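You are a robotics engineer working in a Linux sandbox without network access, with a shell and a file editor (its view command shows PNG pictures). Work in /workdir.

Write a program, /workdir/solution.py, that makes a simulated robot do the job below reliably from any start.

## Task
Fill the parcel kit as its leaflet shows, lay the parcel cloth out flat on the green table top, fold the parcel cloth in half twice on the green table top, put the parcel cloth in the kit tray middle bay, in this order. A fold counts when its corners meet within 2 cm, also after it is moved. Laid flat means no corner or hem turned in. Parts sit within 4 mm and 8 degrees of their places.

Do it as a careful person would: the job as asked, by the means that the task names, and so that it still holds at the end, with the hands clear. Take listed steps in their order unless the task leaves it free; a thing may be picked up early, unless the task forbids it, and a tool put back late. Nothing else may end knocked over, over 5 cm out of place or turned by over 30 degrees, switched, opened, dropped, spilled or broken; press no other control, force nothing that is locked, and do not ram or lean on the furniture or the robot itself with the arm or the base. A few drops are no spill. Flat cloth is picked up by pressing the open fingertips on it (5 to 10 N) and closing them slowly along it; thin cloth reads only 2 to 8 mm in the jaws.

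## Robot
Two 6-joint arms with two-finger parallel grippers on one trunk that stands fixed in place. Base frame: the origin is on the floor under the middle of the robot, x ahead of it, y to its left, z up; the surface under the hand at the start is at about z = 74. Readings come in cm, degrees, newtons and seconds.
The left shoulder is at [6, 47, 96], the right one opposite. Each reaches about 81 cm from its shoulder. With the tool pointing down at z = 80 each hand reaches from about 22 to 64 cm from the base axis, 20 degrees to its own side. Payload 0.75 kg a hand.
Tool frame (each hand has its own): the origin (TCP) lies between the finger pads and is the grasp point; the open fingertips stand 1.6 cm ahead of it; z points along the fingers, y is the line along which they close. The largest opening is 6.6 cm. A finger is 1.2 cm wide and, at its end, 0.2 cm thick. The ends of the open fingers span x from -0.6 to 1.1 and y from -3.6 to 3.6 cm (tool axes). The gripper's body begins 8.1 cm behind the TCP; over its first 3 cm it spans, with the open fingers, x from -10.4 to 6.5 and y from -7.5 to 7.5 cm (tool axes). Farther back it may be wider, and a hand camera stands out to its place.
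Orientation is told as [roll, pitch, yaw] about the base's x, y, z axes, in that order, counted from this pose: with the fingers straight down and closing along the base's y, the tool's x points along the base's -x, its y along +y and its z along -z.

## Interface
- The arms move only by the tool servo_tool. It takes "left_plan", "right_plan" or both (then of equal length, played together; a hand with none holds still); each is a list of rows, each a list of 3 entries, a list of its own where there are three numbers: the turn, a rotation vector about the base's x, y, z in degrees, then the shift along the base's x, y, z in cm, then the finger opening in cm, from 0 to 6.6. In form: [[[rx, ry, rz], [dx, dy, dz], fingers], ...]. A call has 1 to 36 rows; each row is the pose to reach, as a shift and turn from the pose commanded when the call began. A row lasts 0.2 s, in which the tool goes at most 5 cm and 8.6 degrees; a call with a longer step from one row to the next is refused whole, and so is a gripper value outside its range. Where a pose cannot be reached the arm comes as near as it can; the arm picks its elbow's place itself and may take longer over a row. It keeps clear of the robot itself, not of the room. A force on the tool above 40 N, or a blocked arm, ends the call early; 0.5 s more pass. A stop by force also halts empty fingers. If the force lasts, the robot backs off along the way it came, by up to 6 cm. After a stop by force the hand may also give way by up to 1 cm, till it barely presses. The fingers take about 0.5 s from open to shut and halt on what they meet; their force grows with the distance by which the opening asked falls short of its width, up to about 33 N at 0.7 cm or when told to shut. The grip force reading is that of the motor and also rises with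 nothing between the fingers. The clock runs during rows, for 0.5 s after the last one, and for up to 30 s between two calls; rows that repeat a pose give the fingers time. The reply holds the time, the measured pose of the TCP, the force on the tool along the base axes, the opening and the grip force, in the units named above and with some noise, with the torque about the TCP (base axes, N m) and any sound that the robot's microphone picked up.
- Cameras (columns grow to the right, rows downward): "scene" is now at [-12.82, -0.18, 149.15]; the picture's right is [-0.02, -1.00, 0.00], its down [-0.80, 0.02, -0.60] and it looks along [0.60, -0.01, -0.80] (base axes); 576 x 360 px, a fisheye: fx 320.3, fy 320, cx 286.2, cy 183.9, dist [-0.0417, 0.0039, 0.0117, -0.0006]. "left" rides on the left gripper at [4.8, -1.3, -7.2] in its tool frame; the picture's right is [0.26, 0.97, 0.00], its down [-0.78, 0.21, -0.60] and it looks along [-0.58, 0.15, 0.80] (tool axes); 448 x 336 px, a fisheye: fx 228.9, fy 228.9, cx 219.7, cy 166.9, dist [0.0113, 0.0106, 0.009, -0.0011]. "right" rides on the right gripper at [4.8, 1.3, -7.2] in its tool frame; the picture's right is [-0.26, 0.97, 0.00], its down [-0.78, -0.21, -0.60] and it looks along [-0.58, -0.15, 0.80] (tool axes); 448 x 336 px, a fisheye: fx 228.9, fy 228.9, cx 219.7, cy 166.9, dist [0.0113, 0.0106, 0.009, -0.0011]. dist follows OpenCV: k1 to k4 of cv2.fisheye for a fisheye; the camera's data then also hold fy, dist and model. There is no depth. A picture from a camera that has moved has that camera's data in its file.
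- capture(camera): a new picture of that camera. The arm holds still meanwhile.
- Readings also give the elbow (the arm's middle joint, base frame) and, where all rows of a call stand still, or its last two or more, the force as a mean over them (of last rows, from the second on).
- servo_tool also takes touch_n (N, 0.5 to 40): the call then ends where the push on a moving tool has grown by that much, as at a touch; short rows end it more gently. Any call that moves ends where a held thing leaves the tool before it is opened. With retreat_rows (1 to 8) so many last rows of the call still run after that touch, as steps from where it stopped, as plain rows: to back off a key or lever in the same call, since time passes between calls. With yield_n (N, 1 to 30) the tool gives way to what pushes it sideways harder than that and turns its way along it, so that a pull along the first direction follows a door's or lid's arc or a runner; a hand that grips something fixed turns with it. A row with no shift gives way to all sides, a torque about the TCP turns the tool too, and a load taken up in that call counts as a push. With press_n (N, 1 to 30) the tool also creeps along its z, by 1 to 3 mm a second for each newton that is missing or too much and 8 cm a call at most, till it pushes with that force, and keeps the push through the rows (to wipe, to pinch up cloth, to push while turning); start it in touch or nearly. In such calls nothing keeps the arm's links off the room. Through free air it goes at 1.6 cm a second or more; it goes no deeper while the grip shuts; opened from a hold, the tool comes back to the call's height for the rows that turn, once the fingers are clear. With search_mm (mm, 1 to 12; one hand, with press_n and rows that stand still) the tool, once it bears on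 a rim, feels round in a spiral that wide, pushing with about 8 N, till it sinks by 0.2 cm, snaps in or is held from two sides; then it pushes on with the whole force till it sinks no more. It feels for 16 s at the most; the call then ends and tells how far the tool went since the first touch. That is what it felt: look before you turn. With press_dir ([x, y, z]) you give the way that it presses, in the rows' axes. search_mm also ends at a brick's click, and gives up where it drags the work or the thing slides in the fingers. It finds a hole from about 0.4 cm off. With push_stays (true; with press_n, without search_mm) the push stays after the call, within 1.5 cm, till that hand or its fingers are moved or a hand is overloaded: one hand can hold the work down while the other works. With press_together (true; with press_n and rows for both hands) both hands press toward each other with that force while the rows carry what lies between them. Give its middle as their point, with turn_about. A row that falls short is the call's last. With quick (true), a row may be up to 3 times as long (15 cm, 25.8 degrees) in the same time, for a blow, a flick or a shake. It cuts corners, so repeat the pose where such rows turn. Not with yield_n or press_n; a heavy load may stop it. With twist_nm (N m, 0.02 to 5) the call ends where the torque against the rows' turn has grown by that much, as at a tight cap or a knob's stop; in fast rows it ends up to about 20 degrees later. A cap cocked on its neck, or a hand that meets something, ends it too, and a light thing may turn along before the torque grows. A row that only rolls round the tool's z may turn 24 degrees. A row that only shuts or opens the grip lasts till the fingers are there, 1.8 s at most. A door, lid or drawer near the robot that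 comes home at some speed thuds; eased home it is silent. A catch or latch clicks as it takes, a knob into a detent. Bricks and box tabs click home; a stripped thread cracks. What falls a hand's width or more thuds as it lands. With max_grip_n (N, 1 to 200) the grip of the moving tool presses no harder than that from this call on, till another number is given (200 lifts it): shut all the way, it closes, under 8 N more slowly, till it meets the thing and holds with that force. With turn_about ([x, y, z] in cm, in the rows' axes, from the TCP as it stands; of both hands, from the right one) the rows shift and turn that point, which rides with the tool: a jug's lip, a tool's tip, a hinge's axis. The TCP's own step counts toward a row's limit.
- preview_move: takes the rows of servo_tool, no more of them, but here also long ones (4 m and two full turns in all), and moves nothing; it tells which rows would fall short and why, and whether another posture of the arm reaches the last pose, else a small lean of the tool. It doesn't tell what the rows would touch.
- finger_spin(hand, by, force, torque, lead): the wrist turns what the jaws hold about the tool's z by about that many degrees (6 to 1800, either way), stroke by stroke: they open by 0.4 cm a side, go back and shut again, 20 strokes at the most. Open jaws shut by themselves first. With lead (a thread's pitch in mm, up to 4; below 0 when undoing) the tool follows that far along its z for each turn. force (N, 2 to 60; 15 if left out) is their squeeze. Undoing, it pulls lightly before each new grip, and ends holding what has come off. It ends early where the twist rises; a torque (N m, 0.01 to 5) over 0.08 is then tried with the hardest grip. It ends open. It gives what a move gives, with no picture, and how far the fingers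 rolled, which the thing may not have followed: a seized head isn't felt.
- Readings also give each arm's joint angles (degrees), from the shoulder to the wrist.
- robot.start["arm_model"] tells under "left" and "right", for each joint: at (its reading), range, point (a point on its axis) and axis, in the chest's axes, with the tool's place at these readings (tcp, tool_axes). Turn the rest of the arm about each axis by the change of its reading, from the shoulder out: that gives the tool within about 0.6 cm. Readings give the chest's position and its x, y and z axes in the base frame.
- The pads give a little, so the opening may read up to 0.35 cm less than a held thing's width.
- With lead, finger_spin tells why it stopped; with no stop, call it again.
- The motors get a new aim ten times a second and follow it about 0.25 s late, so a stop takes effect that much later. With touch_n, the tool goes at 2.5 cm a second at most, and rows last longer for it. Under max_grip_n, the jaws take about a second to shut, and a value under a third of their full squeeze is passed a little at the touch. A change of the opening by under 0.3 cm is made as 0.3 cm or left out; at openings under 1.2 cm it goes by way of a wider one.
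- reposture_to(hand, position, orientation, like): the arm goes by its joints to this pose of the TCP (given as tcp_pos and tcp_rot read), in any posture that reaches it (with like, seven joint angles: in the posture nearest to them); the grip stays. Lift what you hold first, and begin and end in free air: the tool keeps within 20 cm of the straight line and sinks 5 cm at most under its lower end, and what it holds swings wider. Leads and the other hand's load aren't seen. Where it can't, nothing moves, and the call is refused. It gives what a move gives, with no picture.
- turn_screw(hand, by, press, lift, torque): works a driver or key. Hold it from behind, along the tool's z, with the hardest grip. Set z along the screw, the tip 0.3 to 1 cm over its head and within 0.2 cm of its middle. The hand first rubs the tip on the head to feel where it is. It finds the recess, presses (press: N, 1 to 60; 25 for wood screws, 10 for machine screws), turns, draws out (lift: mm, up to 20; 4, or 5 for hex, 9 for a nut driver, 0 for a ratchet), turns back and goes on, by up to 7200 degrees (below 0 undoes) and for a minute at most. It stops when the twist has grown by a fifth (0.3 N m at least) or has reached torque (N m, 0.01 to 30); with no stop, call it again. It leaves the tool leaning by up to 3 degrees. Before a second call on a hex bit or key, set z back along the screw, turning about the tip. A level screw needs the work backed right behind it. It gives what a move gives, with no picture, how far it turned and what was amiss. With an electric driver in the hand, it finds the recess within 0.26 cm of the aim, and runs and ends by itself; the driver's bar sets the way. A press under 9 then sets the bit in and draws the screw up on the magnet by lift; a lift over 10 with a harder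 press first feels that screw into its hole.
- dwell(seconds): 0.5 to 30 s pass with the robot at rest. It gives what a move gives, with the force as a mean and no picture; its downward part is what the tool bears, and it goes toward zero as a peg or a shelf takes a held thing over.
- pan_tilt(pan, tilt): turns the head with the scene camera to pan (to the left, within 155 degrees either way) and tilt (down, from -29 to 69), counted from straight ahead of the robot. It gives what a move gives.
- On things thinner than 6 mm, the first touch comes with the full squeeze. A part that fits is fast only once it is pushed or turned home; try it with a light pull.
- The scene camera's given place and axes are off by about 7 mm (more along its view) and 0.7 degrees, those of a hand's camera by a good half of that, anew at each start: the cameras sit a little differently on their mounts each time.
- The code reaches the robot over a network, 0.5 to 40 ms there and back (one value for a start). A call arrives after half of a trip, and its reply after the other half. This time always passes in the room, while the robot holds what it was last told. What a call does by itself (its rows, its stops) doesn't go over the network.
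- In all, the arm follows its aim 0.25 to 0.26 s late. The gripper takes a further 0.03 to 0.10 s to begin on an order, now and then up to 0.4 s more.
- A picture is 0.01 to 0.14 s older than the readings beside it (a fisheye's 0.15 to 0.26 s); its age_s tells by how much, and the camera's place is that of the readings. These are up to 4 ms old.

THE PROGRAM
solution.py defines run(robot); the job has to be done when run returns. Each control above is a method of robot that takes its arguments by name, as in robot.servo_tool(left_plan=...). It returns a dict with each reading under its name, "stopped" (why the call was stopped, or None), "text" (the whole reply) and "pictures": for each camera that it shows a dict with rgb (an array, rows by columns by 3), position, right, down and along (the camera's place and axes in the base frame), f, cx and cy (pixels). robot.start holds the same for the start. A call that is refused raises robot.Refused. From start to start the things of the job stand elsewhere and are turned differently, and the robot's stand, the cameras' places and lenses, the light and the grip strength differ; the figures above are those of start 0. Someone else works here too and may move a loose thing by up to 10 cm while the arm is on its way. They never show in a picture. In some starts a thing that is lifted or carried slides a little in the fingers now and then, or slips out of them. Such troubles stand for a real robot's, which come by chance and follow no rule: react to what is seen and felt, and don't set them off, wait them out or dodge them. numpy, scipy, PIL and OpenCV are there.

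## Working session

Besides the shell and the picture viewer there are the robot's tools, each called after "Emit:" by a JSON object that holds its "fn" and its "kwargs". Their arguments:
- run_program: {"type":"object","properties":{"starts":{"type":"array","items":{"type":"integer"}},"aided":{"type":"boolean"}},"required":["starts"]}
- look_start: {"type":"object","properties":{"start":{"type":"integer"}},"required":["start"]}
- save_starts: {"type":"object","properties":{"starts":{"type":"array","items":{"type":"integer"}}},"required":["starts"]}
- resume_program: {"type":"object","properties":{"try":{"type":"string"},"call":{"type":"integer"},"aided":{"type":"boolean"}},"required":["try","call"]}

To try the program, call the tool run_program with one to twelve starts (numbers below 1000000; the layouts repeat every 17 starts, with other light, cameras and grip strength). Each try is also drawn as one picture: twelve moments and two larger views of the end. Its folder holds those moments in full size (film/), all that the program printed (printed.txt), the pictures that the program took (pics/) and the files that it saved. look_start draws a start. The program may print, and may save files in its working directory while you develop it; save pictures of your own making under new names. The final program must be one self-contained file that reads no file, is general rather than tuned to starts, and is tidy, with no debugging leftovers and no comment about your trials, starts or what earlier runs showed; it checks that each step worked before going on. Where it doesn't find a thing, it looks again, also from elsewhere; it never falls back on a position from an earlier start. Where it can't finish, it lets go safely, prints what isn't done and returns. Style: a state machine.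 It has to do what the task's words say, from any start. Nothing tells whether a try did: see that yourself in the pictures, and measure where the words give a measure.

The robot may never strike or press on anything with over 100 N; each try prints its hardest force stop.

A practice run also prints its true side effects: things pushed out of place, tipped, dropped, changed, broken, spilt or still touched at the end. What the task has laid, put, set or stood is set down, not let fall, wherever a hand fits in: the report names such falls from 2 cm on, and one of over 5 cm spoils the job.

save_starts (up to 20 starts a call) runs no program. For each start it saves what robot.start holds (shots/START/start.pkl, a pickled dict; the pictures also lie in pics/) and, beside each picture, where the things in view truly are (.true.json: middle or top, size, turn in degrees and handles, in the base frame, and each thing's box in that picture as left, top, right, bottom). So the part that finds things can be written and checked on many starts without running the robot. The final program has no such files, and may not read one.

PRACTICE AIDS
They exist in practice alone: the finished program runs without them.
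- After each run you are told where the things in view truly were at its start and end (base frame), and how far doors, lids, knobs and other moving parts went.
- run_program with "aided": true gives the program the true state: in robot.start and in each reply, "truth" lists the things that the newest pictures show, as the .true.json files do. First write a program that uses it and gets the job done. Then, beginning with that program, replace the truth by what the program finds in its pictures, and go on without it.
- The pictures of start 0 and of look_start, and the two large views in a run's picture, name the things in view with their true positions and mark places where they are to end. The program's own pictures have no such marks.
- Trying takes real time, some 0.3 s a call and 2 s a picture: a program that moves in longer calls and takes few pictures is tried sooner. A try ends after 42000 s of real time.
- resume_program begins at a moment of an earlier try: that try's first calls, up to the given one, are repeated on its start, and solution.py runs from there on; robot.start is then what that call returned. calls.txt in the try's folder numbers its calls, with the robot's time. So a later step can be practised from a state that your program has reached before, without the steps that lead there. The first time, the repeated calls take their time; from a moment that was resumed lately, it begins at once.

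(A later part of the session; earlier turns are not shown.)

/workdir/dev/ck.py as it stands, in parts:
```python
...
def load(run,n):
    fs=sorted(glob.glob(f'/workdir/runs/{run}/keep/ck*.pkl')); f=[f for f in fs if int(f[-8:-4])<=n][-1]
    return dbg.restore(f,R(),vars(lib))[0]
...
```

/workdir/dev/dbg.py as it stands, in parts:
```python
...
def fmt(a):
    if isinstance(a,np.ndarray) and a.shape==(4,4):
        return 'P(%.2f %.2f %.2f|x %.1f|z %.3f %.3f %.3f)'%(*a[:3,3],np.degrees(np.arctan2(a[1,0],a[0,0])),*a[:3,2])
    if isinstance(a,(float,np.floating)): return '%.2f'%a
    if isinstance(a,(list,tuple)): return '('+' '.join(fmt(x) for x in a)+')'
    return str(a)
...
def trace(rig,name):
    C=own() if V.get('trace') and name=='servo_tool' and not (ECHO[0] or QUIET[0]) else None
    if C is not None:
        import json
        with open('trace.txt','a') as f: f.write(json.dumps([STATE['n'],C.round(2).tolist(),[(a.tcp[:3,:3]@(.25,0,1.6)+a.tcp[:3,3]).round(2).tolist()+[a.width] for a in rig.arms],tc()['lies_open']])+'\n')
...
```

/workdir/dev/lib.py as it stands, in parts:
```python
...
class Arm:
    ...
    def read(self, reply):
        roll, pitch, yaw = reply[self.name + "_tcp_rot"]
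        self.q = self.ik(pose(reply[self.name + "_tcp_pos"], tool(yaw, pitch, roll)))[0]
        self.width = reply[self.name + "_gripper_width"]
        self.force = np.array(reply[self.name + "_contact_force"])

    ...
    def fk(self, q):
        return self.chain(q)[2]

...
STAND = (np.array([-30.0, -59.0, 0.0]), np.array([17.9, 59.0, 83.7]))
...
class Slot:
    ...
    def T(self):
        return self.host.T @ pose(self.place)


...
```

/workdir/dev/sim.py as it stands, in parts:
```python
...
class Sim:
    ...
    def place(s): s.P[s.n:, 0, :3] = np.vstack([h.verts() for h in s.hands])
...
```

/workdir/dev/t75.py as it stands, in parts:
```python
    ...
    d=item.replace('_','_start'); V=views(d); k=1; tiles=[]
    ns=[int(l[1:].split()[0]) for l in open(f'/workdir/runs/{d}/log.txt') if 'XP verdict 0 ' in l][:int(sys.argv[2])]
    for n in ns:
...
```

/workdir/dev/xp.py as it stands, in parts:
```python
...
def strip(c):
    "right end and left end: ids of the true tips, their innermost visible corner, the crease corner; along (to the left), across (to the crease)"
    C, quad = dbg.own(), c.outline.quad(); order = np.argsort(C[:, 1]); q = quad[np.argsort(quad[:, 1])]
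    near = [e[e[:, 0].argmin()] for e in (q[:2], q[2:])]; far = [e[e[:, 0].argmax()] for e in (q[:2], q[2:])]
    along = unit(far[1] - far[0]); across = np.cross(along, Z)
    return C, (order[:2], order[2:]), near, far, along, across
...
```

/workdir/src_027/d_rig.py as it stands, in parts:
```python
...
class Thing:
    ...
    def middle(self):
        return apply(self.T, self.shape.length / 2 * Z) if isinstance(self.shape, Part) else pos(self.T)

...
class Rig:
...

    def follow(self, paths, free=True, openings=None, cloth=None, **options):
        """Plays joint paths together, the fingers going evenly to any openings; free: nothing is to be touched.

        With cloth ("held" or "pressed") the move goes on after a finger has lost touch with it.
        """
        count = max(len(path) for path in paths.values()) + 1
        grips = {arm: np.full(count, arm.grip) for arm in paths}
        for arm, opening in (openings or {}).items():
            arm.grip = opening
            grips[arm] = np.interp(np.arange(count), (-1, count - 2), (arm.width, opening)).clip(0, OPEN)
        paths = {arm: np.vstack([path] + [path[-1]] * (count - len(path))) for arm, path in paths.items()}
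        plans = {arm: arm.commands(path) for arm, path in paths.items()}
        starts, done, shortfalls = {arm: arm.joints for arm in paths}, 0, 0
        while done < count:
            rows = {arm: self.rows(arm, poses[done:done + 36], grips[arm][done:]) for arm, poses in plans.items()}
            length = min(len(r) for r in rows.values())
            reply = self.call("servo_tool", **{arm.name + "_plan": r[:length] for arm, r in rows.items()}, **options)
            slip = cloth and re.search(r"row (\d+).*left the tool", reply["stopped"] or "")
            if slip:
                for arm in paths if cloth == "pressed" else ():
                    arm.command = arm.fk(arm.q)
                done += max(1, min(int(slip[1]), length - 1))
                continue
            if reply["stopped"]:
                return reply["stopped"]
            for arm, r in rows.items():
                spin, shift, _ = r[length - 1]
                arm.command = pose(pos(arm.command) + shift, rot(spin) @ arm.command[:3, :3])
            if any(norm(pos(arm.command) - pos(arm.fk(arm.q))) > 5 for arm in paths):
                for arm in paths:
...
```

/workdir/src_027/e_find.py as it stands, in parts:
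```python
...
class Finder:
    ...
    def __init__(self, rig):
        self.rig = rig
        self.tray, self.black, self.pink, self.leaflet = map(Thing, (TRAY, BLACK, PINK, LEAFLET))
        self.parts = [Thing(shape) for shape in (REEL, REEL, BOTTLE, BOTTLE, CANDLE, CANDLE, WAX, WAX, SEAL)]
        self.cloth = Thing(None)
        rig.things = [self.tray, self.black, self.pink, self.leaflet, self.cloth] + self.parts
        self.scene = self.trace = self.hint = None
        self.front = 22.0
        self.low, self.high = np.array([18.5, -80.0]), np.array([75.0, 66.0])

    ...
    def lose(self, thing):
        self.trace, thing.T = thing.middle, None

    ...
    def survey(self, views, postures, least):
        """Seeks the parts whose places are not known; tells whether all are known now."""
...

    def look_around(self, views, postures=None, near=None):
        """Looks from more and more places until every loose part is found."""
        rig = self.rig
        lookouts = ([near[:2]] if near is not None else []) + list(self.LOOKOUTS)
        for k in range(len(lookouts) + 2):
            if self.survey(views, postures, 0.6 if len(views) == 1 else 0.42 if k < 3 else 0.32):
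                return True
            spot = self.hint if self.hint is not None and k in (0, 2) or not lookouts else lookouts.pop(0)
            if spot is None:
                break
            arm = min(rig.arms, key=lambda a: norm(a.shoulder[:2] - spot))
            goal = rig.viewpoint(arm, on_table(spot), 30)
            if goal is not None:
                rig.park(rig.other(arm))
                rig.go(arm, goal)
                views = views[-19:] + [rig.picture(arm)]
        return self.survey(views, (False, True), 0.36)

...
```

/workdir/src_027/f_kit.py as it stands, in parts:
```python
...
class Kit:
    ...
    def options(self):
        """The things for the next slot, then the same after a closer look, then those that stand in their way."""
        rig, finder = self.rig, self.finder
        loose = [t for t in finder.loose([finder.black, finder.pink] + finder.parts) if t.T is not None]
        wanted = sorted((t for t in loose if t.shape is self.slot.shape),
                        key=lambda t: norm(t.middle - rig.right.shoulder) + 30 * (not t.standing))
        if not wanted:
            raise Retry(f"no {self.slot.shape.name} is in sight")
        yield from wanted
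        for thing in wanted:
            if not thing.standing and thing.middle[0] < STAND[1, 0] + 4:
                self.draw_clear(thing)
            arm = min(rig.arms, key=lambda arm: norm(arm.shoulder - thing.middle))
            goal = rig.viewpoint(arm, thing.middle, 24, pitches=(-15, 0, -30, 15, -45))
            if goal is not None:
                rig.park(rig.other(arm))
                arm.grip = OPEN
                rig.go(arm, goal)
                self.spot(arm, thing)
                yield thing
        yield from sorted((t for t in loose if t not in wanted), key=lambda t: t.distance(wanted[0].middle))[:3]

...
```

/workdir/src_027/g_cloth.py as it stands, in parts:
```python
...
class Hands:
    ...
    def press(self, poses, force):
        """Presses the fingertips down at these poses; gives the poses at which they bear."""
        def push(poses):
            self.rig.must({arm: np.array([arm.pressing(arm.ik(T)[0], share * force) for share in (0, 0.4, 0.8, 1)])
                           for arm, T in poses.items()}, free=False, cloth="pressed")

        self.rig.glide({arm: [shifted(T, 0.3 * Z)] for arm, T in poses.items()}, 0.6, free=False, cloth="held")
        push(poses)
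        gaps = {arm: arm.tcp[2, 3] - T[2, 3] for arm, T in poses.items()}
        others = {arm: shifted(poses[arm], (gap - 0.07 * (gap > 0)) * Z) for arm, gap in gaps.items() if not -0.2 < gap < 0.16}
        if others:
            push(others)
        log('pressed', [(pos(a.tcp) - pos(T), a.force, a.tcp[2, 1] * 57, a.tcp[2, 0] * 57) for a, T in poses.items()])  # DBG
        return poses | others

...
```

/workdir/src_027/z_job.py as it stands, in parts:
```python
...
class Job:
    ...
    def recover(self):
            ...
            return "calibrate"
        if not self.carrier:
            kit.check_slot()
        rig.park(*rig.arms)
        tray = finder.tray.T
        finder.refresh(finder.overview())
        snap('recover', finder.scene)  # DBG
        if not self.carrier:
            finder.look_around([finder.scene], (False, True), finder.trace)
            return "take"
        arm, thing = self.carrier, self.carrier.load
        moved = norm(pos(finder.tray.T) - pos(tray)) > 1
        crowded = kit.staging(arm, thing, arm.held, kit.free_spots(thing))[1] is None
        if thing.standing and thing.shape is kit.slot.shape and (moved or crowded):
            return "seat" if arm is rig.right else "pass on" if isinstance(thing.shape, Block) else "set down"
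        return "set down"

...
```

```bash
cd /workdir; python3 - <<'E'
import json,re,glob,numpy as np
for d in sorted(glob.glob('runs/029*')+glob.glob('runs/026*')):
    try: tr={json.loads(l)[0]:json.loads(l) for l in open(d+'/trace.txt')}
    except: continue
    L=[l for l in open(d+'/log.txt',errors='ignore') if 'TEXT' not in l]
    for i,l in enumerate(L):
        if ' lifted 0' in l and 'left' in l and 'right' in l:
            n=int(l[1:].split()[0]); st=any('left the tool' in x for x in L[i-3:i])
            if n in tr: print(d[5:],n,'STOP' if st else '    ',[round(a[2]-74,2) for a in tr[n][2]],re.findall(r'\[([^\]]*)\] [\d.]+\)',L[i-1]), l.split('lifted 0')[1].strip())
E
```

```text
026_start111 414      [2.29, 2.12] ['-1.2 -0.7  9.2', '-0.4  2.5  9.4'] ((left 4.40 0.20) (right 4.40 0.25))
026_start111 464 STOP [2.47, 2.89] ['-0.2 -0.2  3.6', '-2.9 -3.4  2.1'] ((left 4.50 0.25) (right 4.50 0.20))
026_start111 488      [1.95, 2.1] [' 2.6 -9.4  1.7', '-6.  -7.3  9.3'] ((left 4.70 0.30) (right 4.70 0.30))
026_start112 423      [2.22, 2.33] ['-1.5 -2.7 11.5', '-1.9  0.5  9.9'] ((left 4.40 0.25) (right 4.40 0.24))
026_start112 491      [1.87, 2.05] ['-0.6 -0.6 12.9', ' 2.   3.4 11.9'] ((left 4.50 0.22) (right 4.50 0.23))
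026_start112 515      [1.81, 2.09] ['  2.9 -14.2   3.9', '-5.9 -6.9 10.6'] ((left 4.70 0.88) (right 4.70 0.22))
026_start114 437      [1.98, 1.82] ['-0.8  1.3 13. ', '-3.5 -2.8 13. '] ((left 4.50 0.22) (right 4.50 0.24))
026_start114 461      [1.78, 1.77] [' 0.5 -2.7  2.3', '-4.7 -7.1  9.9'] ((left 4.70 0.36) (right 4.70 0.22))
026_start115 386      [1.95, 1.58] [' 0.3 -0.5 10.3', '-8.2 -5.6  5.1'] ((left 4.40 0.23) (right 4.40 0.21))
026_start115 411      [2.13, 1.96] ['-2.1  1.2 10. ', ' 0.5 -1.5 11.4'] ((left 4.50 0.21) (right 4.50 0.21))
026_start115 435      [2.21, 1.86] [' 3.9 -9.9  0.5', '-12.1 -15.6  17. '] ((left 4.70 0.75) (right 4.70 1.09))
026_start116 379      [2.14, 1.9] ['-1.7  0.  14.3', ' 1.5  1.7 12. '] ((left 4.50 0.23) (right 4.50 0.20))
026_start116 402      [2.08, 2.02] ['  2.9 -10.4   1.6', '-10.2 -14.6  16. '] ((left 4.70 0.49) (right 4.70 0.81))
026_start117 408      [1.71, 2.11] [' 1.2 -1.2 10.9', '-6.9 -7.6 11.1'] ((left 4.40 0.24) (right 4.40 0.24))
026_start117 432      [2.13, 1.86] ['-2.9  1.4 13.8', '-1.9 -2.1 11.2'] ((left 4.50 0.21) (right 4.50 0.21))
026_start117 457 STOP [3.3, 3.08] ['  3.9 -13.5  -5.3', '-4.7 -7.5  0.4'] ((left 4.70 0.80) (right 4.70 0.21))
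026_start119 433      [1.9, 1.75] [' 0.9 -1.   8.8', '0.5 0.1 9. '] ((left 4.40 0.15) (right 4.40 0.22))
026_start120 415      [2.03, 1.93] ['-1.7  0.6 12.4', ' 1.6  1.8 13.1'] ((left 4.50 0.22) (right 4.50 0.22))
026_start120 439      [1.97, 2.1] [' 2.3 -9.1  2.5', ' -8.4 -13.6  14.6'] ((left 4.70 0.37) (right 4.70 0.67))
026_start121 364      [2.25, 2.0] ['-0.8  1.5 16. ', '-1.6 -4.1 14. '] ((left 4.50 0.24) (right 4.50 0.21))
026_start121 388      [2.16, 1.43] ['  3.1 -12.6   1.6', '-10.  -13.5  15.8'] ((left 4.70 0.51) (right 4.70 0.90))
026_start122 393      [1.69, 2.04] ['-0.9  1.5 18.9', '-1.2 -0.7 11.5'] ((left 4.50 0.22) (right 4.50 0.20))
026_start122 417      [2.12, 1.82] ['  3.5 -14.8   1.8', '-11.5 -15.   15.7'] ((left 4.70 0.73) (right 4.70 0.92))
029_start123 395      [2.38, 1.84] ['-1.9  0.1 13.5', ' 0.8 -0.5 12. '] ((left 4.50 0.21) (right 4.50 0.27))
029_start123 419      [1.93, 1.94] ['  4.5 -12.9   2.7', '-11.  -17.   17.5'] ((left 4.40 0.41) (right 4.40 0.43))
029_start124 418      [2.15, 1.48] ['-1.2  0.   9. ', '-6.4 -3.4  8.3'] ((left 4.40 0.22) (right 4.40 0.24))
029_start124 485 STOP [2.41, 2.62] [' 0.8 -0.1  3.1', '0.9 1.4 2. '] ((left 4.50 0.20) (right 4.50 0.22))
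029_start124 508      [2.05, 1.81] ['  3.  -11.7   3. ', '-5.9 -6.6 11.5'] ((left 4.40 0.42) (right 4.40 0.28))
029_start125 426      [2.11, 1.77] [' 2.  -2.3 11.6', '1.7 2.  9.6'] ((left 4.50 0.21) (right 4.50 0.23))
029_start125 451      [2.03, 1.85] ['  4.8 -14.    1.7', '-6.  -6.5 11.5'] ((left 4.40 0.42) (right 4.40 0.23))
029_start126 432 STOP [2.57, 2.89] [' 1.9 -2.1  2.4', '-4.4 -5.   2.7'] ((left 4.50 0.21) (right 4.50 0.23))
029_start126 459 STOP [3.17, 3.44] ['  4.6 -13.2  -4.2', '1.7 1.5 0.7'] ((left 4.40 0.42) (right 4.40 0.23))
029_start127 400      [1.59, 1.78] [' 1.8 -2.  10.6', '-2.8 -2.7  9.7'] ((left 4.40 0.00) (right 4.40 0.22))
029_start127 510      [1.98, 1.88] ['-3.2  2.4 13.9', '-3.8 -2.4  7.6'] ((left 4.50 0.24) (right 4.50 0.24))
029_start127 534      [1.92, 2.03] [' 0.5 -1.5  2.8', '-6.1 -7.3 10. '] ((left 4.40 0.70) (right 4.40 0.22))
029_start128 407      [2.09, 2.2] ['-0.3 -0.8 12.4', '-2.6 -0.5  8.4'] ((left 4.40 0.22) (right 4.40 0.21))
029_start129 508      [2.05, 1.89] [' 0.5 -0.4  9.5', ' 0.4  1.3 10.9'] ((left 4.50 0.21) (right 4.50 0.22))
029_start129 532      [1.77, 1.9] [' 0.5 -3.6  5.5', '-12.1 -15.6  15.4'] ((left 4.40 0.50) (right 4.40 0.97))
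029_start130 449      [2.12, 1.83] [' 5.2 -7.6 11.3', '1.8 2.1 9.8'] ((left 4.40 0.20) (right 4.40 0.23))
029_start130 481      [1.82, 2.18] [' 0.8 -0.7  9.5', ' 5.3  6.1 10.4'] ((left 4.40 0.23) (right 4.40 0.25))
029_start131 525 STOP [2.38, 2.76] [' 1.3 -5.   8.4', '1.7 6.8 3.4'] ((left 4.40 0.22) (right 4.40 0.18))
029_start132 364      [2.11, 2.3] ['-0.9 -1.  11.9', ' 3.   0.3 12.3'] ((left 4.50 0.22) (right 4.50 0.22))
029_start132 389      [1.84, 2.11] [' 0.1 -1.9  3. ', ' -8.6 -13.7  16.1'] ((left 4.40 0.42) (right 4.40 0.44))
029_start133 369      [2.13, 2.04] ['-2.9  1.5 11.3', '2.8 2.  9.4'] ((left 4.50 0.22) (right 4.50 0.26))
029_start133 393      [2.22, 1.99] ['  1.9 -11.8   1.4', '-3.8 -6.3  9.5'] ((left 4.40 0.51) (right 4.40 0.22))
```

```bash
cd /workdir; for s in 123 124 125 126 127 128 129 130 131 132 133; do echo == $s; grep -a " shape \|XP verdict 0" runs/029_start$s/log.txt | awk '/ shape /{sh=$0; next} {print sh " ## " $0}' | sed -E 's/\[[0-9]+ [0-9]+\] //g; s/XP verdict 0//; s/ z \(.*//; s/ sure [0-9.]+//; s/shape //; s/\| worst/|/; s/([0-9]\.[0-9])[0-9]/\1/g; s/it measures [0-9.]+ by [0-9.]+ cm/size/' | tail -n +4 | head -9; done
```

```text
== 123
[28.6  37.7  27.8 39.4] area 0.8 depths -0.7 5.9 chamfers [-0.1   0.2  4.6 -0.1] ##  size | 11.1 ((0.9 1.3) (9.6 5.5) (0.5 1.3) (-0.4 -0.0))
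[28.4 39.9 27.8 38.4] area 0.8 depths -1.1 5.4 chamfers [-1.0  0.5  5.0 -0.0] ##  size | 8.7 ((-0.6 0.5) (8.0 3.5) (-0.2 -0.9) (0.4 1.3))
[29.0 41.3 29.4 40.9] area 1.0 depths -0.4 0.3 chamfers [-0.1  0.4  0.2  0.3] ##  None | 0.6 ((0.1 0.3) (-0.4 -0.4) (0.2 0.2) (-0.3 -0.4))
== 124
[29.6 41.3 28.2 40.2] area 0.9 depths -0.9 2.1 chamfers [0.2 0.3 0.4 0.2] ##  a side is not straight | 2.6 ((0.3 2.5) (-0.3 -0.4) (0.2 0.1) (-0.2 -0.4))
[29.3 41.7 28.0 40.5] area 0.9 depths -1.0 2.2 chamfers [0.0 0.1 0.3 0.1] ##  a side is not straight | 2.6 ((0.3 2.5) (-0.3 -0.4) (0.2 0.1) (-0.2 -0.4))
[29.6 41.3 28.2 40.2 ] area 0.9 depths -1.3 1.6 chamfers [ 0.2  0.3  0.5 -0.0] ##  a side is not straight | 2.6 ((0.2 2.6) (-0.3 -0.4) (0.2 0.1) (-0.2 -0.5))
[27.3 41.3 27.1 41.6] area 0.9 depths -1.4 0.6 chamfers [-0.6  0.5  0.5 -0.7] ##  size | 0.7 ((0.4 0.6) (0.1 0.1) (0.2 0.6) (-0.1 0.1))
[29.4 40.8 29.1 41.0] area 0.9 depths -0.3 0.5 chamfers [0.0 0.4  0.3 0.2 ] ##  None | 0.5 ((0.0 -0.3) (0.4 0.3) (-0.4 -0.2) (-0.0 0.2))
[29.4 40.9 29.0 41.1] area 0.9 depths -0.2 0.3 chamfers [-0.0  0.4  0.3  0.2 ] ##  None | 0.5 ((0.0 -0.3) (0.4 0.3) (-0.4 -0.2) (-0.0 0.2))
== 125
[28.6 38.6 28.5  39.6 ] area 0.9 depths -0.9 3.4 chamfers [-0.1  0.1  2.4 -0.3] ##  size | 6.2 ((0.7 1.1) (0.8 6.2) (0.4 1.0) (-0.4 0.1))
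[28.1 40.7 28.1  38.2] area 0.9 depths -0.9 1.2 chamfers [-0.8  0.3  1.5 -0.3] ##  size | 3.3 ((-0.1 -0.3) (1.8 2.8) (-0.8 0.0) (1.2 2.4))
[28.8 40.6 28.7 40.2 ] area 0.9 depths -0.8 0.4 chamfers [ 0.1  0.1  1.7  -0.2] ##  PAT | 2.2 ((0.5 0.9) (0.5 2.1) (0.2 0.8) (-0.3 0.1))
[28.9 40.9  28.6 40.1] area 0.9 depths -0.8 0.3 chamfers [ 0.0  0.1  0.3 -0.3] ##  size | 1.5 ((0.5 1.4) (-0.3 -0.1) (0.1 0.3) (-0.2 -0.4))
[28.9 41.2 28.8 40.0] area 0.9 depths -0.6 0.3 chamfers [-0.4  0.2  0.1 -0.1 ] ##  None | 0.5 ((-0.2 -0.0) (0.2 0.1) (-0.1 -0.4) (0.2 0.4))
== 126
[28.6 39.   28.7 39.2] area 0.9 depths -1.0 0.9 chamfers [-0.5  0.4   0.5 -0.2] ##  size | 1.9 ((1.0 1.7) (0.1 0.7) (-0.1 0.6) (0.0 0.1))
[27.8 40.8 28.3 38.7] area 0.9 depths -1.4 0.7 chamfers [-1.3   0.3  0.0 -0.2] ##  size | 2.3 ((0.0 -0.4) (0.3 0.2) (-0.3 -0.3) (0.6 2.2))
[29.1 41.4 29.8 41.0] area 1.0 depths -0.6 0.4 chamfers [-0.4  0.3  0.3  0.2 ] ##  None | 0.8 ((0.0 0.0) (-0.4 -0.7) (-0.1 0.1) (-0.1 -0.0))
== 127
[29.4 41.5 29.1 40.3] area 0.8 depths -0.3 5.8 chamfers [0.5 0.4  0.6 3.9] ##  a side is not straight | 5.7 ((2.7 5.1) (-0.2 -0.1) (0.2 0.2) (-0.1 -0.3))
[30.2 41.6 29.8 40.2] area 0.9 depths -0.5 3.0 chamfers [ 0.7  0.6  0.0 -0.4] ##  a side is not straight | 1.5 ((-0.0 -0.3) (0.2 0.0) (-0.2 -0.3) (0.3 1.4))
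[30.2 40.0 28.5 41.7] area 0.9 depths -0.0 0.8 chamfers [1.0 0.6 1.8 0.8] ##  size | 4.6 ((0.1 -0.1) (3.9 2.5) (0.2 0.2) (0.0 -0.3))
[29.2 40.3 27.7 39.5] area 0.9 depths -1.5 0.4 chamfers [ 0.2  0.5   0.9 -0.8] ##  size | 1.6 ((0.8 1.4) (-0.1 -0.0) (0.5 1.3) (-0.4 0.1))
[28.3 41.3 28.8 40.0] area 0.9 depths -1.4 0.3 chamfers [-0.9  0.5  0.3 -0.0] ##  a side is not straight | 0.9 ((-0.1 -0.1) (0.5 0.5) (-0.3 -0.5) (0.3 0.8))
[30.9 41.8  30.4 41.4] area 1.0 depths -0.8 1.4 chamfers [ 0.9  0.6  0.5 -0.5 ] ##  size | 0.3 ((0.0 -0.1) (-0.1 -0.2) (-0.1 -0.0) (-0.2 -0.2))
[29.7 41.5 29.0 40.6] area 0.9 depths -0.3 0.6 chamfers [0.1 0.4 0.3  0.1] ##  None | 0.7 ((0.0 -0.1) (0.3 0.3) (-0.4 -0.5) (0.2 0.3))
== 128
[28.7 39.2 28.0 39.8] area 0.9 depths -0.8 3.2 chamfers [-0.1 -0.0  2.1 -0.1] ##  size | 5.2 ((0.2 -0.3) (1.7 2.1) (-1.5 4.9) (1.5 1.8))
[28.1 40.5 28.0 40.0] area 0.9 depths -1.3 1.5 chamfers [-1.2  0.3  2.4  0.3 ] ##  size | 6.1 ((-0.3 0.2) (3.0 5.3) (-0.2 -0.5) (0.2 0.7))
[28.9 39.9 28.9 40.5] area 0.9 depths -0.3 2.6 chamfers [0.0 0.1 2.4 0.1] ##  size | 5.3 ((0.7 0.8) (1.9 5.0) (0.2 1.0) (-0.5 -0.2))
[28.3 41.1 28.3 39.9 ] area 0.9 depths -1.1 0.7 chamfers [-0.9  0.3  2.2  0.0] ##  size | 5.5 ((-0.4 0.2) (3.7 4.0) (-0.3 -0.5) (0.1 0.8))
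[29.4  41.6 29.2 40.7 ] area 0.9 depths -0.2 0.6 chamfers [1.6 0.5 2.7 0.4] ##  a corner is turned in | 3.6 ((0.3 0.2) (2.1 2.9) (-0.8 0.3) (1.1 2.8))
[28.3 40.7 28.5 39.4 ] area 0.9 depths -1.0 0.5 chamfers [-0.3  0.1  2.3  0.0] ##  size | 2.8 ((0.8 1.6) (1.5 2.4) (0.4 1.2) (-0.5 0.5))
[28.9 40.9 27.7 40.5] area 0.9 depths -0.9 0.5 chamfers [-0.1  0.1  1.8  -0.2] ##  PAT | 4.6 ((-0.4 0.1) (3.0 3.5) (-0.4 -0.6) (0.0 0.7))
[29.0 41.1 27.7 40.4 ] area 0.9 depths -0.9 0.4 chamfers [-0.1  0.2  1.9  -0.3 ] ##  PAT | 5.1 ((-0.4 0.1) (3.6 3.6) (-0.4 -0.6) (0.0 0.7))
[29.1 41.1 27.7 40.4] area 0.9 depths -0.9 0.5 chamfers [-0.1  0.2  1.8 -0.2] ##  a corner is turned in | 5.1 ((-0.4 0.1) (3.7 3.5) (-0.4 -0.6) (0.0 0.7))
== 129
[28.1 39.0 27.0 39.5] area 0.8 depths -0.9 5.1 chamfers [-0.4  0.3   7.7 -0.4] ##  size | 10.1 ((0.6 1.0) (7.1 7.1) (0.3 0.9) (-0.4 0.1))
[26.7 40.9  27.4 42.4] area 0.8 depths -1.0 4.0 chamfers [ 2.7 -0.2  0.8 -0.7 ] ##  size | 2.8 ((-0.5 0.3) (1.1 2.0) (-0.7 -0.4) (1.0 2.6))
[28.6 41.0 28.7 40.2] area 0.9 depths -1.3 0.4 chamfers [-0.3  0.0  0.1 -0.5] ##  a side is not straight | 1.2 ((0.2 1.2) (-0.4 -0.3) (0.1 0.3) (-0.3 -0.5))
[28.9 40.5 28.5 40.7] area 0.9 depths -0.4 0.4 chamfers [-0.0  0.2 -0.0  0.0] ##  None | 0.6 ((0.0 -0.1) (0.1 0.1) (-0.5 -0.3) (0.1 -0.0))
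== 130
[29.4 38.1  26.6 40.0] area 0.8 depths -0.5 4.1 chamfers [ 0.1  0.2   3.1 -0.0] ##  size | 8.7 ((1.0 1.3) (3.6 7.9) (0.5 1.4) (-0.6 -0.2))
[25.8 38.8 28.1 39.7] area 0.8 depths -2.0 2.2 chamfers [-1.4 -0.4  2.7   0.1] ##  size | 7.7 ((-0.6 0.3) (3.6 6.8) (-0.0 -0.8) (0.6 1.2))
[28.4 39.2 29.4 39.5] area 0.9 depths -0.7 0.8 chamfers [-0.5  0.2  3.6  0.2] ##  size | 6.5 ((0.7 1.2) (2.9 5.8) (0.3 1.0) (-0.4 0.2))
[28.6 40.6 27.5 37.6] area 0.9 depths -1.1 1.4 chamfers [-0.9  0.5  1.1 -0.5] ##  size | 3.1 ((0.3 -0.1) (2.2 2.2) (-0.9 -0.4) (1.0 2.6))
[31.1 28.7 31.7 30.  ] area 0.7 depths -0.6 1.9 chamfers [0.9 1.3 0.8 0.6] ##  size | 6.8 ((0.9 4.9) (1.4 6.7) (-0.1 6.0) (0.3 5.6))
[26.7 31.9 27.1 28.2] area 0.6 depths -0.7 3.5 chamfers [-0.2  1.1  2.3  0.8] ##  size | 7.6 ((1.7 7.1) (1.5 7.4) (0.1 7.6) (-0.1 6.8))
== 131
[29.6 39.6 27.5 39.1] area 0.9 depths -2.0 2.6 chamfers [ 0.3   0.2  3.7  -0.3] ##  size | 4.8 ((0.6 0.8) (1.8 1.7) (-1.3 4.6) (1.2 2.6))
[28.2 40.5 28.3 39.4] area 0.9 depths -1.2 1.4 chamfers [-0.9  0.3  1.7  0.0] ##  size | 3.5 ((0.1 -0.6) (2.0 2.9) (-0.9 0.2) (1.0 2.2))
[28.8 40.6 29.2 41.0] area 0.9 depths -0.5 0.4 chamfers [-0.2  0.2  1.6   0.3] ##  PAT | 2.6 ((0.4 0.4) (1.2 2.4) (0.1 0.5) (-0.3 -0.1))
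[28.8 40.6 29.1 41.1] area 0.9 depths -0.5 0.5 chamfers [-0.1  0.2  1.4  0.3 ] ##  PAT | 2.4 ((0.4 0.5) (1.2 2.1) (0.1 0.5) (-0.3 -0.1))
[28.8 40.7 29.0 41.1] area 0.9 depths -0.5 0.6 chamfers [-0.1  0.2  1.6   0.2] ##  a corner is turned in | 2.5 ((0.4 0.5) (1.3 2.1) (0.1 0.5) (-0.3 -0.1))
[29.1 40.9 29.4 40.9] area 0.9 depths -0.4 0.4 chamfers [-0.3  0.4  1.5  0.5] ##  PAT | 3.0 ((-0.1 0.1) (1.6 2.6) (-0.2 -0.2) (-0.1 0.2))
[29.1 41.0 29.5 40.9] area 0.9 depths -0.5 0.9 chamfers [-0.3  0.3  1.6  0.4] ##  PAT | 3.2 ((-0.1 0.1) (1.7 2.7) (-0.1 -0.1) (-0.1 0.2))
[29.1 40.8 29.6 41.0] area 0.9 depths -0.5 0.5 chamfers [-0.3  0.4  1.6   0.5] ##  a corner is turned in | 3.0 ((-0.1 0.1) (1.5 2.6) (-0.1 -0.1) (-0.1 0.2))
[28.7 40.7 29.0 41.1] area 0.9 depths -0.6 0.3 chamfers [-0.0  0.1  1.3  0.1] ##  PAT | 2.4 ((0.4 0.5) (0.8 2.2) (0.1 0.6) (-0.3 -0.2))
== 132
[29.6 40.5 26.9 38.4] area 0.9 depths -0.3 2.5 chamfers [0.4 0.1 0.9  2.0] ##  size | 9.0 ((4.0 8.1) (-0.2 0.3) (0.2 0.6) (-0.0 -0.3))
[29.2 40.4 27.5 37.2] area 0.9 depths -1.3 1.3 chamfers [-0.6   0.9 -0.0 -0.3] ##  size | 4.1 ((0.3 -0.1) (0.3 0.4) (-0.1 0.2) (0.6 4.1))
[28.6 41.5 29.0 40.8] area 0.9 depths -0.6 0.5 chamfers [-0.0  0.1  0.2  0.3 ] ##  None | 0.7 ((0.2 0.7) (-0.4 -0.5) (0.3 0.4) (-0.2 -0.1))
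== 133
[29.5 41.2  27.4 39.7] area 0.9 depths -1.5 2.1 chamfers [ 0.4   0.1  0.3 -0.3] ##  size | 2.8 ((0.5 2.8) (-0.3 -0.2) (0.0 0.1) (-0.2 -0.4))
[29.5 41.0 28.4 40.8] area 0.9 depths -0.4 0.6 chamfers [ 0.1  0.2  -0.0 -0.1] ##  None | 0.8 ((0.2 -0.0) (0.2 0.1) (-0.5 -0.6) (0.1 0.1))
```

```bash
cd /workdir/dev; cat ck.py; cat t59.py; cat build.py; sed -n '/^class Leaflet/,/^class /p' ../src/b_vision.py | head -60
```

```text
# load a checkpoint offline: job=load('009_start15',36)
import sys,pickle,json,glob,time; sys.path.insert(0,'/workdir/dev')
import dbg; dbg.QUIET[0]=True
import lib; from lib import *
from PIL import Image
from cam import mont
class R:
    class Refused(Exception): pass
def load(run,n):
    fs=sorted(glob.glob(f'/workdir/runs/{run}/keep/ck*.pkl')); f=[f for f in fs if int(f[-8:-4])<=n][-1]
    return dbg.restore(f,R(),vars(lib))[0]
def shot(job,run,name):
    """the program's picture pics/NAME as a view"""
    p=json.load(open(f'/workdir/runs/{run}/pics/{name}.json')); p['rgb']=np.array(Image.open(f'/workdir/runs/{run}/pics/{name}.png').convert('RGB')); return p
def view_at(run,n,width=6.6,job=None):
    d=f'/workdir/runs/{run}'; caps=[int(l.split()[0]) for l in open(d+'/calls.txt') if ' capture' in l]
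    pics=[f.split('/')[-1][:-4] for f in sorted(glob.glob(d+'/pics/*.png')) if '/000_' not in f]
    job=job or load(run,n-1); name=pics[caps.index(n)]; p=shot(job,run,name)
    if 'scene' in name: return job,View(p,job.rig.calibration.scene if job.rig.calibration else camera_pose(p),job.rig.reference)
    a=getattr(job.rig,name[4:]); m0=job.rig.calibration.mounts[job.rig.arms.index(a)]
    st=pickle.load(open(f'/workdir/shots/{int(run.split("start")[1])}/start.pkl','rb')); a0=Arm(a.name,st)
    off=pos(camera_pose(st['pictures'][a.name]))-pos(a0.fk(a0.q)@m0)
    a.q=a.ik(shifted(camera_pose(p),-off)@inv(m0))[0]
    v=View(p,a.tcp@a.mount,job.rig.reference); v.arm=a; v.hide_fingers(a.tcp,width); return job,v
# the cloth states on the kinematic stand-in with a drawn cloth
exec(open('/workdir/dev/t22.py').read().split('for s in eval')[0])
pw=lambda a:(a[1],a[2],a[3],a[5],a[6] and [tilts(p) for p in a[6]])
for s in eval(sys.argv[1]):
    job=fake.make(G,s); R=job.rig.robot; c=job.cloth; print('==',s,'front',job.finder.front,'board %.1f wall %.1f leaflet end'%(c.board,c.wall),apply(job.finder.leaflet.T,[[0,-21,0]])[0,:2],'place',c.place[:2],flush=True)
    c.hands.stretch=lambda p:36.8
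    if 'heap' in sys.argv:
        t=next(t for t in R.truth if t['name']=='parcel cloth'); P=np.array(t['corners']+t['own_corners'])[:,:2]; R.poly=cv2.convexHull(np.float32(P))[:,0]
        step(job,'inspect'); print(step(job,'draw out'),got('draw way',lambda a:round(a[3],1))); w=[a for a in L if a[0]=='draw way'][-1]; L.clear()
        a,b=on_table(np.array(w[2])); R.poly=np.array([a+(-2.5,2.5,0),b+(-1.5,-2,0),b+(27,2,0),b+(24,16,0),a+(19,-6,0),a+(11,0,0),a+(3,4,0)])
        print(' ',step(job,'inspect'),step(job,'pull'),got('pull way',pw)); L.clear()
        F=rect(c.place,SHORT*X,LONG*Y); R.poly=F+[(0,0,0),(1,2,0),(0,0,0),(3,-4,0)]
        print(' ',step(job,'inspect'),step(job,'pull'),got('pull way',pw)); L.clear()
    F=rect(c.place,SHORT*X,LONG*Y); c.remedies=['draw out','pull','pull']
    G['dbg'].V['wipes']=1
    if 'untuck' in sys.argv:
        for k in range(4):
            d=1.1; c.pats=0; R.poly=np.array([*F[:k],F[k]+1.41*d*unit(F[k-1]-F[k]),F[k]+1.41*d*unit(F[k-3]-F[k]),*F[k+1:]]); c.remedies=['draw out','pull','pull']; c.expect(c.place,X*SHORT,Y*LONG)
            print('  ',step(job,'inspect')[:15],step(job,'pat'),got('pat way',lambda a:(a[1],a[2],a[4])),end=''); L.clear()
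        print()
    if 'fold' in sys.argv:
        R.poly=F; c.expect(c.place,X*SHORT,Y*LONG)
        print(' ',step(job,'inspect'),step(job,'fold'),got('fold way',lambda a:(a[2],a[3])),end=' '); t=[a[2] for a in L if a[0]=='fold way'][-1]; L.clear()
        R.poly=rect(on_table(t)+(SHORT/4-.4)*X,15*X,42.3*Y); step(job,'inspect')
        print(step(job,'fold over'),got('fold over way',lambda a:(a[2],a[3],tilts(a[4]))),got('wipe',lambda a:(a[1],tilts(a[2])))); L.clear()
        if c.folds!=2: continue
        R.poly=rect(on_table(c.expected.mean(0)),15.6*np.cross(Z,c.closed),21*c.closed); step(job,'inspect')
        print('   ',step(job,'stow')[:12],step(job,'slide'),got('slide way',lambda a:(a[1],a[4],a[6])),got('dragged',lambda a:round(a[1][0][2])),end=' '); L.clear()
        if not c.slides: print(); continue
        R.poly=rect(on_table(c.expected.mean(0)),15.6*np.cross(Z,c.closed),21*c.closed); step(job,'inspect')
        print(step(job,'stow'),got('packet',lambda a:a[1:]),got('stow way',lambda a:(a[2],tilts(a[3]))),step(job,'square'),got('bay wipe',lambda a:a[1] and tilts(a[1])),got('jog',lambda a:a[1] and tilts(a[1])),step(job,'check')[:12]); L.clear()
import glob,sys,re
# usage: build.py [final | driver.py]
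src=''.join(open(f).read() for f in sorted(glob.glob('/workdir/src/*.py')))
open('/workdir/dev/lib.py','w').write(src)
a=sys.argv[1] if len(sys.argv)>1 else None
if a=='final': src=''.join(l for l in src.splitlines(True) if not l.rstrip().endswith('# DBG'))
elif a and a!='dev': src+='\n\n'+open(a).read()
if a: open('/workdir/solution.py','w').write(src)
class Leaflet:
    """A board that leans back on a prop; its origin is the middle of its lower edge."""
    name = "leaflet"
    WIDTH, DEPTH, TOP = 42.0, 19.3, np.array([13.2, 0.0, 26.5])

    def distance(self, points):
        return np.max([points @ np.cross(unit(self.TOP), Y), points[..., 0] - self.DEPTH,
                       box_distance(points[..., 1:], (self.WIDTH / 2, self.TOP[2]))], 0)

    def pieces(self):
        """The corners of convex pieces that cover it."""
        ends = np.linspace(-0.53, 0.53, 5)[:, None, None] * self.WIDTH * Y + [-0.3 * X, self.TOP + Z, self.DEPTH * X]
        return [np.vstack(pair) for pair in zip(ends, ends[1:])]

    def outline(self, grow):
        up, across = unit(self.TOP), np.linspace(-0.48, 0.48, 30)[:, None] * self.WIDTH * Y
        sides = [np.linspace(0.05, 0.95, 14)[:, None] * self.TOP + s * (self.WIDTH / 2 + grow) * Y for s in (1, -1)]
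        return np.vstack([across - grow * up, across[::2] + self.TOP + grow * up] + sides)

    def search(self, views):
        """The likeliest pose, and its score: paper inside the outline, and none outside."""
        def best(spots, yaws, grow):
            poses = pose(on_table(np.repeat(spots, len(yaws), 0)), turn(2, np.tile(yaws, len(spots))))
            inner, outer = (apply(poses, self.outline(g)) for g in (-grow, grow))
            steps = counts = 0
            for view in views:
                paper, seen = view.share("white", "cloth", "tinted"), view.sees(inner)
                steps += ((sample(paper, view.pixel(inner)) - sample(paper, view.pixel(outer))) * seen).sum(1)
                counts += seen.sum(1)
            scores = steps / (counts + 20)
            return scores.max(), poses[scores.argmax()]

        _, T = best(mesh(np.arange(40, 70, 1.5), np.arange(-10, 55, 1.5)), np.arange(-12, 13, 4), 1.0)
        _, T = best(around(pos(T), 2, 0.4), heading(T[:, 0]) + np.arange(-4, 5), 0.6)
        return best(around(pos(T), 0.6, 0.15), heading(T[:, 0]) + np.arange(-3, 4) / 3, 0.35)


class Heap:
```

```bash
cd /workdir/dev; sed -n 1,40p t22.py; cat > t80.py <<'E'
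from ck import *
seen={}
for d in sorted(glob.glob('/workdir/runs/02[569]*'),reverse=True):
    s=int(d.split('start')[1]); 
    if s%17 in seen: continue
    try: job=load(d.split('/')[-1],9999)
    except Exception as e: print(d,e); continue
    c=job.cloth; seen[s%17]=(s,job.finder.front,c.board,c.wall,c.place[:2],job.finder.leaflet.T[:2,3])
for k in sorted(seen): print(k,dbg.fmt(seen[k]))
E
python3 t80.py
```

```text
# the cloth states on the kinematic stand-in with a drawn cloth
import sys,time,os; sys.path.insert(0,'/workdir/dev')
import fake,dbg
G={'__name__':'x'}; exec(compile(open('/workdir/solution.py').read(),'/workdir/solution.py','exec'),G); globals().update({k:v for k,v in G.items() if k[0]!='_'})
dbg.ECHO[0]=False; dbg.QUIET[0]=True; L=[]
G['log']=lambda *a: L.append(a)
def tilts(Ts): return [round(float(np.degrees(np.arccos(-T[2,2])))) for T in Ts or []]
def rect(m,a,b): return np.array([m+s*a/2+t*b/2 for s,t in ((1,1),(1,-1),(-1,-1),(-1,1))])
def step(job,st):
    t0,r0=time.process_time(),job.rig.robot.t
    try: n=job.STATES[st](job)
    except Retry as e: n='RETRY '+str(e)
    return '%s>%s %.0fcpu %.0fs'%(st,n,time.process_time()-t0,job.rig.robot.t-r0)
def got(k,f): 
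    r=[f(a) for a in L if a[0]==k]; return dbg.fmt(r)
for s in eval(sys.argv[1]):
    job=fake.make(G,s); R=job.rig.robot; c=job.cloth; print('==',s,'front',job.finder.front,'board %.1f wall %.1f'%(c.board,c.wall),flush=True)
    c.hands.stretch=lambda p:[37,25,41.5,18][s%4] if 'spans' in sys.argv else 36.8
    c.left_behind=lambda *a: False
    f=job.finder.front; least=f+(1.3 if f<20 else 2.5); near=np.clip(c.board-SHORT-4.4,least,max(23,least))
    if 'heap' in sys.argv:
        t=next(t for t in R.truth if t['name']=='parcel cloth'); P=np.array(t['corners']+t['own_corners'])[:,:2]; R.poly=cv2.convexHull(np.float32(P))[:,0]
        step(job,'inspect'); print(step(job,'spread'),got('lay',lambda a:(a[1:8],tilts(a[8])))); L.clear()
    Rz=turn(2,float(s%5-2)*1.5); R.poly=rect(on_table((near+SHORT/2,9.3)),Rz@X*SHORT,Rz@Y*LONG); c.expect(R.poly.mean(0),X*SHORT,Y*LONG); c.tail=X; c.pinched=R.poly; c.spans=[36]
    if 'again' in sys.argv:
        c.pinched=R.poly[2:]; step(job,'inspect'); print(step(job,'spread'),got('lay',lambda a:(a[1:8],tilts(a[8])))); L.clear()
    if 'smooth' in sys.argv:
        print(step(job,'inspect'),step(job,'smooth'),got('smooth',lambda a:(a[1][0],a[2][0],np.round(a[3],1)))); L.clear()
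    if 'fold' in sys.argv:
        c.smoothed=True; step(job,'inspect'); print(' ',step(job,'fold'),got('fold way',lambda a:(a[2],a[3])),end=' '); t=[a[2] for a in L if a[0]=='fold way'][-1]; L.clear()
        R.poly=rect(on_table(t)+(SHORT/4-.8)*X,15*X,42.3*Y); step(job,'inspect'); print(step(job,'fold over'),got('fold over way',lambda a:(a[2],a[3],tilts(a[4]))),end=' '); L.clear()
        if c.folds!=2: continue
        R.poly=rect(on_table(c.expected.mean(0)),15.6*X,21*Y)
        for kind in G.get('KINDS',[0]) if 'kinds' in sys.argv else [0]:
            if kind: G['variant'](kind)
            step(job,'inspect'); print(step(job,'stow'),got('stow way',lambda a:a[2]),got('stow',lambda a:tilts(a[4])),step(job,'check')[:12]); L.clear(); c.expect(R.poly.mean(0),16*X,21*Y)
0 (119 17.90 51.97 -17.06 [34.69  9.3 ] [52.25 37.95])
1 (120 21.86 61.34 -27.29 [39.41  9.3 ] [61.95 32.4 ])
2 (121 17.90 53.28 -21.55 [35.28  9.3 ] [53.4  33.55])
3 (122 17.90 54.33 -32.26 [35.75  9.3 ] [54.45 20.25])
4 (123 21.20 57.40 -36.99 [38.75  9.3 ] [58.25 13.85])
5 (124 17.90 48.39 -26.30 [33.08  9.3 ] [50.1  20.25])
6 (125 20.87 61.15 -26.89 [38.42  9.3 ] [61.15 25.35])
7 (126 17.90 56.68 -22.17 [36.81  9.3 ] [57.05 38.65])
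8 (127 20.54 52.59 -27.71 [36.42  9.3 ] [55.15 27.75])
9 (128 21.20 57.85 -27.18 [38.75  9.3 ] [58.55 22.85])
10 (129 17.90 54.56 -21.66 [35.85  9.3 ] [54.75 28.05])
11 (130 17.90 50.88 -26.89 [34.19  9.3 ] [52.95 28.85])
12 (131 21.20 61.03 -27.68 [38.75  9.3 ] [61.4 30.5])
13 (132 17.90 53.10 -31.82 [35.2  9.3] [53.1  27.55])
14 (133 20.54 57.36 -27.48 [38.09  9.3 ] [57.6 24.4])
15 (134 17.90 57.21 -32.33 [37.04  9.3 ] [57.45 26.4 ])
16 (118 21.53 59.02 -21.22 [39.08  9.3 ] [59.35 25.6 ])
```

```bash
cd /workdir; python3 - <<'E'
import re
def sub(f,a,b,n=1):
    s=open(f).read(); assert s.count(a)>=1,(f,a[:60]); assert n!=1 or s.count(a)==1,(f,a[:60],s.count(a)); open(f,'w').write(s.replace(a,b))
# --- rig
sub('src/d_rig.py','''                for arm in paths if cloth == "pressed" else ():
                    arm.command = arm.fk(arm.q)
''','')
sub('src/d_rig.py','''openings=None, cloth=None, **options''','''openings=None, cloth=False, **options''')
sub('src/d_rig.py','''With cloth ("held" or "pressed") the move goes on''','''With cloth, the move goes on''')
for f in ('src/g_cloth.py',):
    s=open(f).read(); s=s.replace('cloth="pressed"','cloth=True').replace('cloth="held"','cloth=True'); open(f,'w').write(s)
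# --- finder
sub('src/e_find.py','''        self.scene = self.trace = self.hint = None
''','''        self.scene = self.hint = None
        self.traces = []
''')
sub('src/e_find.py','''        self.trace, thing.T = thing.middle, None''','''        self.traces, thing.T = [thing.middle[:2]] + self.traces[:1], None''')
sub('src/e_find.py','''    def look_around(self, views, postures=None, near=None):
        """Looks from more and more places until every loose part is found."""
        rig = self.rig
        lookouts = ([near[:2]] if near is not None else []) + list(self.LOOKOUTS)
        for k in range(len(lookouts) + 2):
            if self.survey(views, postures, 0.6 if len(views) == 1 else 0.42 if k < 3 else 0.32):''','''    def look_around(self, views, postures=None):
        """Looks from more and more places, first where things were lost, until every loose part is found."""
        rig, lookouts = self.rig, self.traces + list(self.LOOKOUTS)
        for k in range(len(lookouts) + 2):
            if self.survey(views, postures, 1 if len(views) == 1 else 0.55 if len(views) == 2 else 0.42 if k < 4 else 0.32):''')
sub('src/z_job.py','finder.look_around([finder.scene], (False, True), finder.trace)','finder.look_around([finder.scene], (False, True))')
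# --- kit
sub('src/f_kit.py','''        yield from wanted
        for thing in wanted:
            if not thing.standing and thing.middle[0] < STAND[1, 0] + 4:
''','''        cornered = [t for t in wanted if not t.standing and t.middle[0] < STAND[1, 0] + 3.3]
        yield from (t for t in wanted if t not in cornered)
        for thing in wanted:
            if thing in cornered:
''')
E
grep -n "cloth=" src/*.py | grep -v "cloth=True" ; grep -n "\.trace\b" src/*.py; grep -av TEXT runs/029_start124/log.txt | grep -a -B6 -A2 "RETRY" | cut -c1-330 | head -70
```

```text
src/d_rig.py:55:    def follow(self, paths, free=True, openings=None, cloth=False, **options):
src/a_base.py:37:    sine, cosine = np.linalg.norm(axis), (np.trace(R) - 1) / 2
src/d_rig.py:50:        dbg.trace(self, name)  # DBG
src/f_kit.py:561:        last = None if thing is None else finder.trace if thing.T is None else pos(thing.T)
[370 714] XP verdict 0 a side is not straight | worst 2.6 ((0.30 2.50) (-0.30 -0.40) (0.20 0.10) (-0.20 -0.40)) z (0.10 0.10 0.10 0.10) open 0.94 (draw out pull pull)
[370 714] frame (3.18 [155 361 513   2] [0.54 0.71 0.48 0.37]) 0.96
[370 714] did inspect min 43.88
[370 714] STATE pull CHECKPOINT 370 48.75 -24.44 714.10
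[370 714] pull way 0 1.60 0 (((20.40 25.66) (19.60 29.01)) ((46.40 -8.34) (46.55 -10.60))) 3.88 ((P(21.00 26.40 75.42|x 121.7|z -0.568 -0.152 -0.809) P(46.42 -8.07 75.66|x 28.5|z 0.201 -0.054 -0.978)) (P(20.52 29.24 75.33|x 109.4|z -0.568 -0.152 -0.809) P(46.57 -10.32 75.66|x 28.5|z 0.201 -0.054 -0.978)))
[371 722] short 0 24 24 (P(20.97 26.52 83.36|x 121.7|z -0.572 -0.150 -0.806) P(43.22 -13.31 82.67|x 0.1|z -0.039 0.121 -0.992))
[371 722] RETRY a move was stopped: the arm fell short
[371 722] STATE regain CHECKPOINT 371 20.79 -13.65 721.70
[375 728] did regain min 44.46
--
[460 874] XP verdict 0 None | worst 0.5 ((0.00 -0.30) (0.40 0.30) (-0.40 -0.20) (-0.00 0.20)) z (0.10 0.20 0.50 0.10) open 0.97 (draw out pull pull pull pull spread pull)
[460 874] did inspect min 57.41
[460 874] STATE fold CHECKPOINT 460 25.89 -10.51 874.30
[460 874] fold way ((32.90 -11.50) (33.30 29.50)) [29.5 13.5] 1.04
[460 874] route: tight -4.98 [3.37 1.27] P(27.94 -10.18 100.82|x -45.2|z -0.189 0.177 -0.966) P(32.63 -8.63 80.60|x -91.4|z 0.000 0.000 -1.000)
[460 874] route: tight -4.98 [3.37 1.27] P(27.94 -10.18 100.82|x -45.2|z -0.189 0.177 -0.966) P(32.63 -8.63 80.60|x -91.4|z 0.000 0.000 -1.000)
[460 874] RETRY no free way for the right arm
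[460 874] STATE regain CHECKPOINT 460 25.89 -10.51 874.30
[462 879] did regain min 57.58
```

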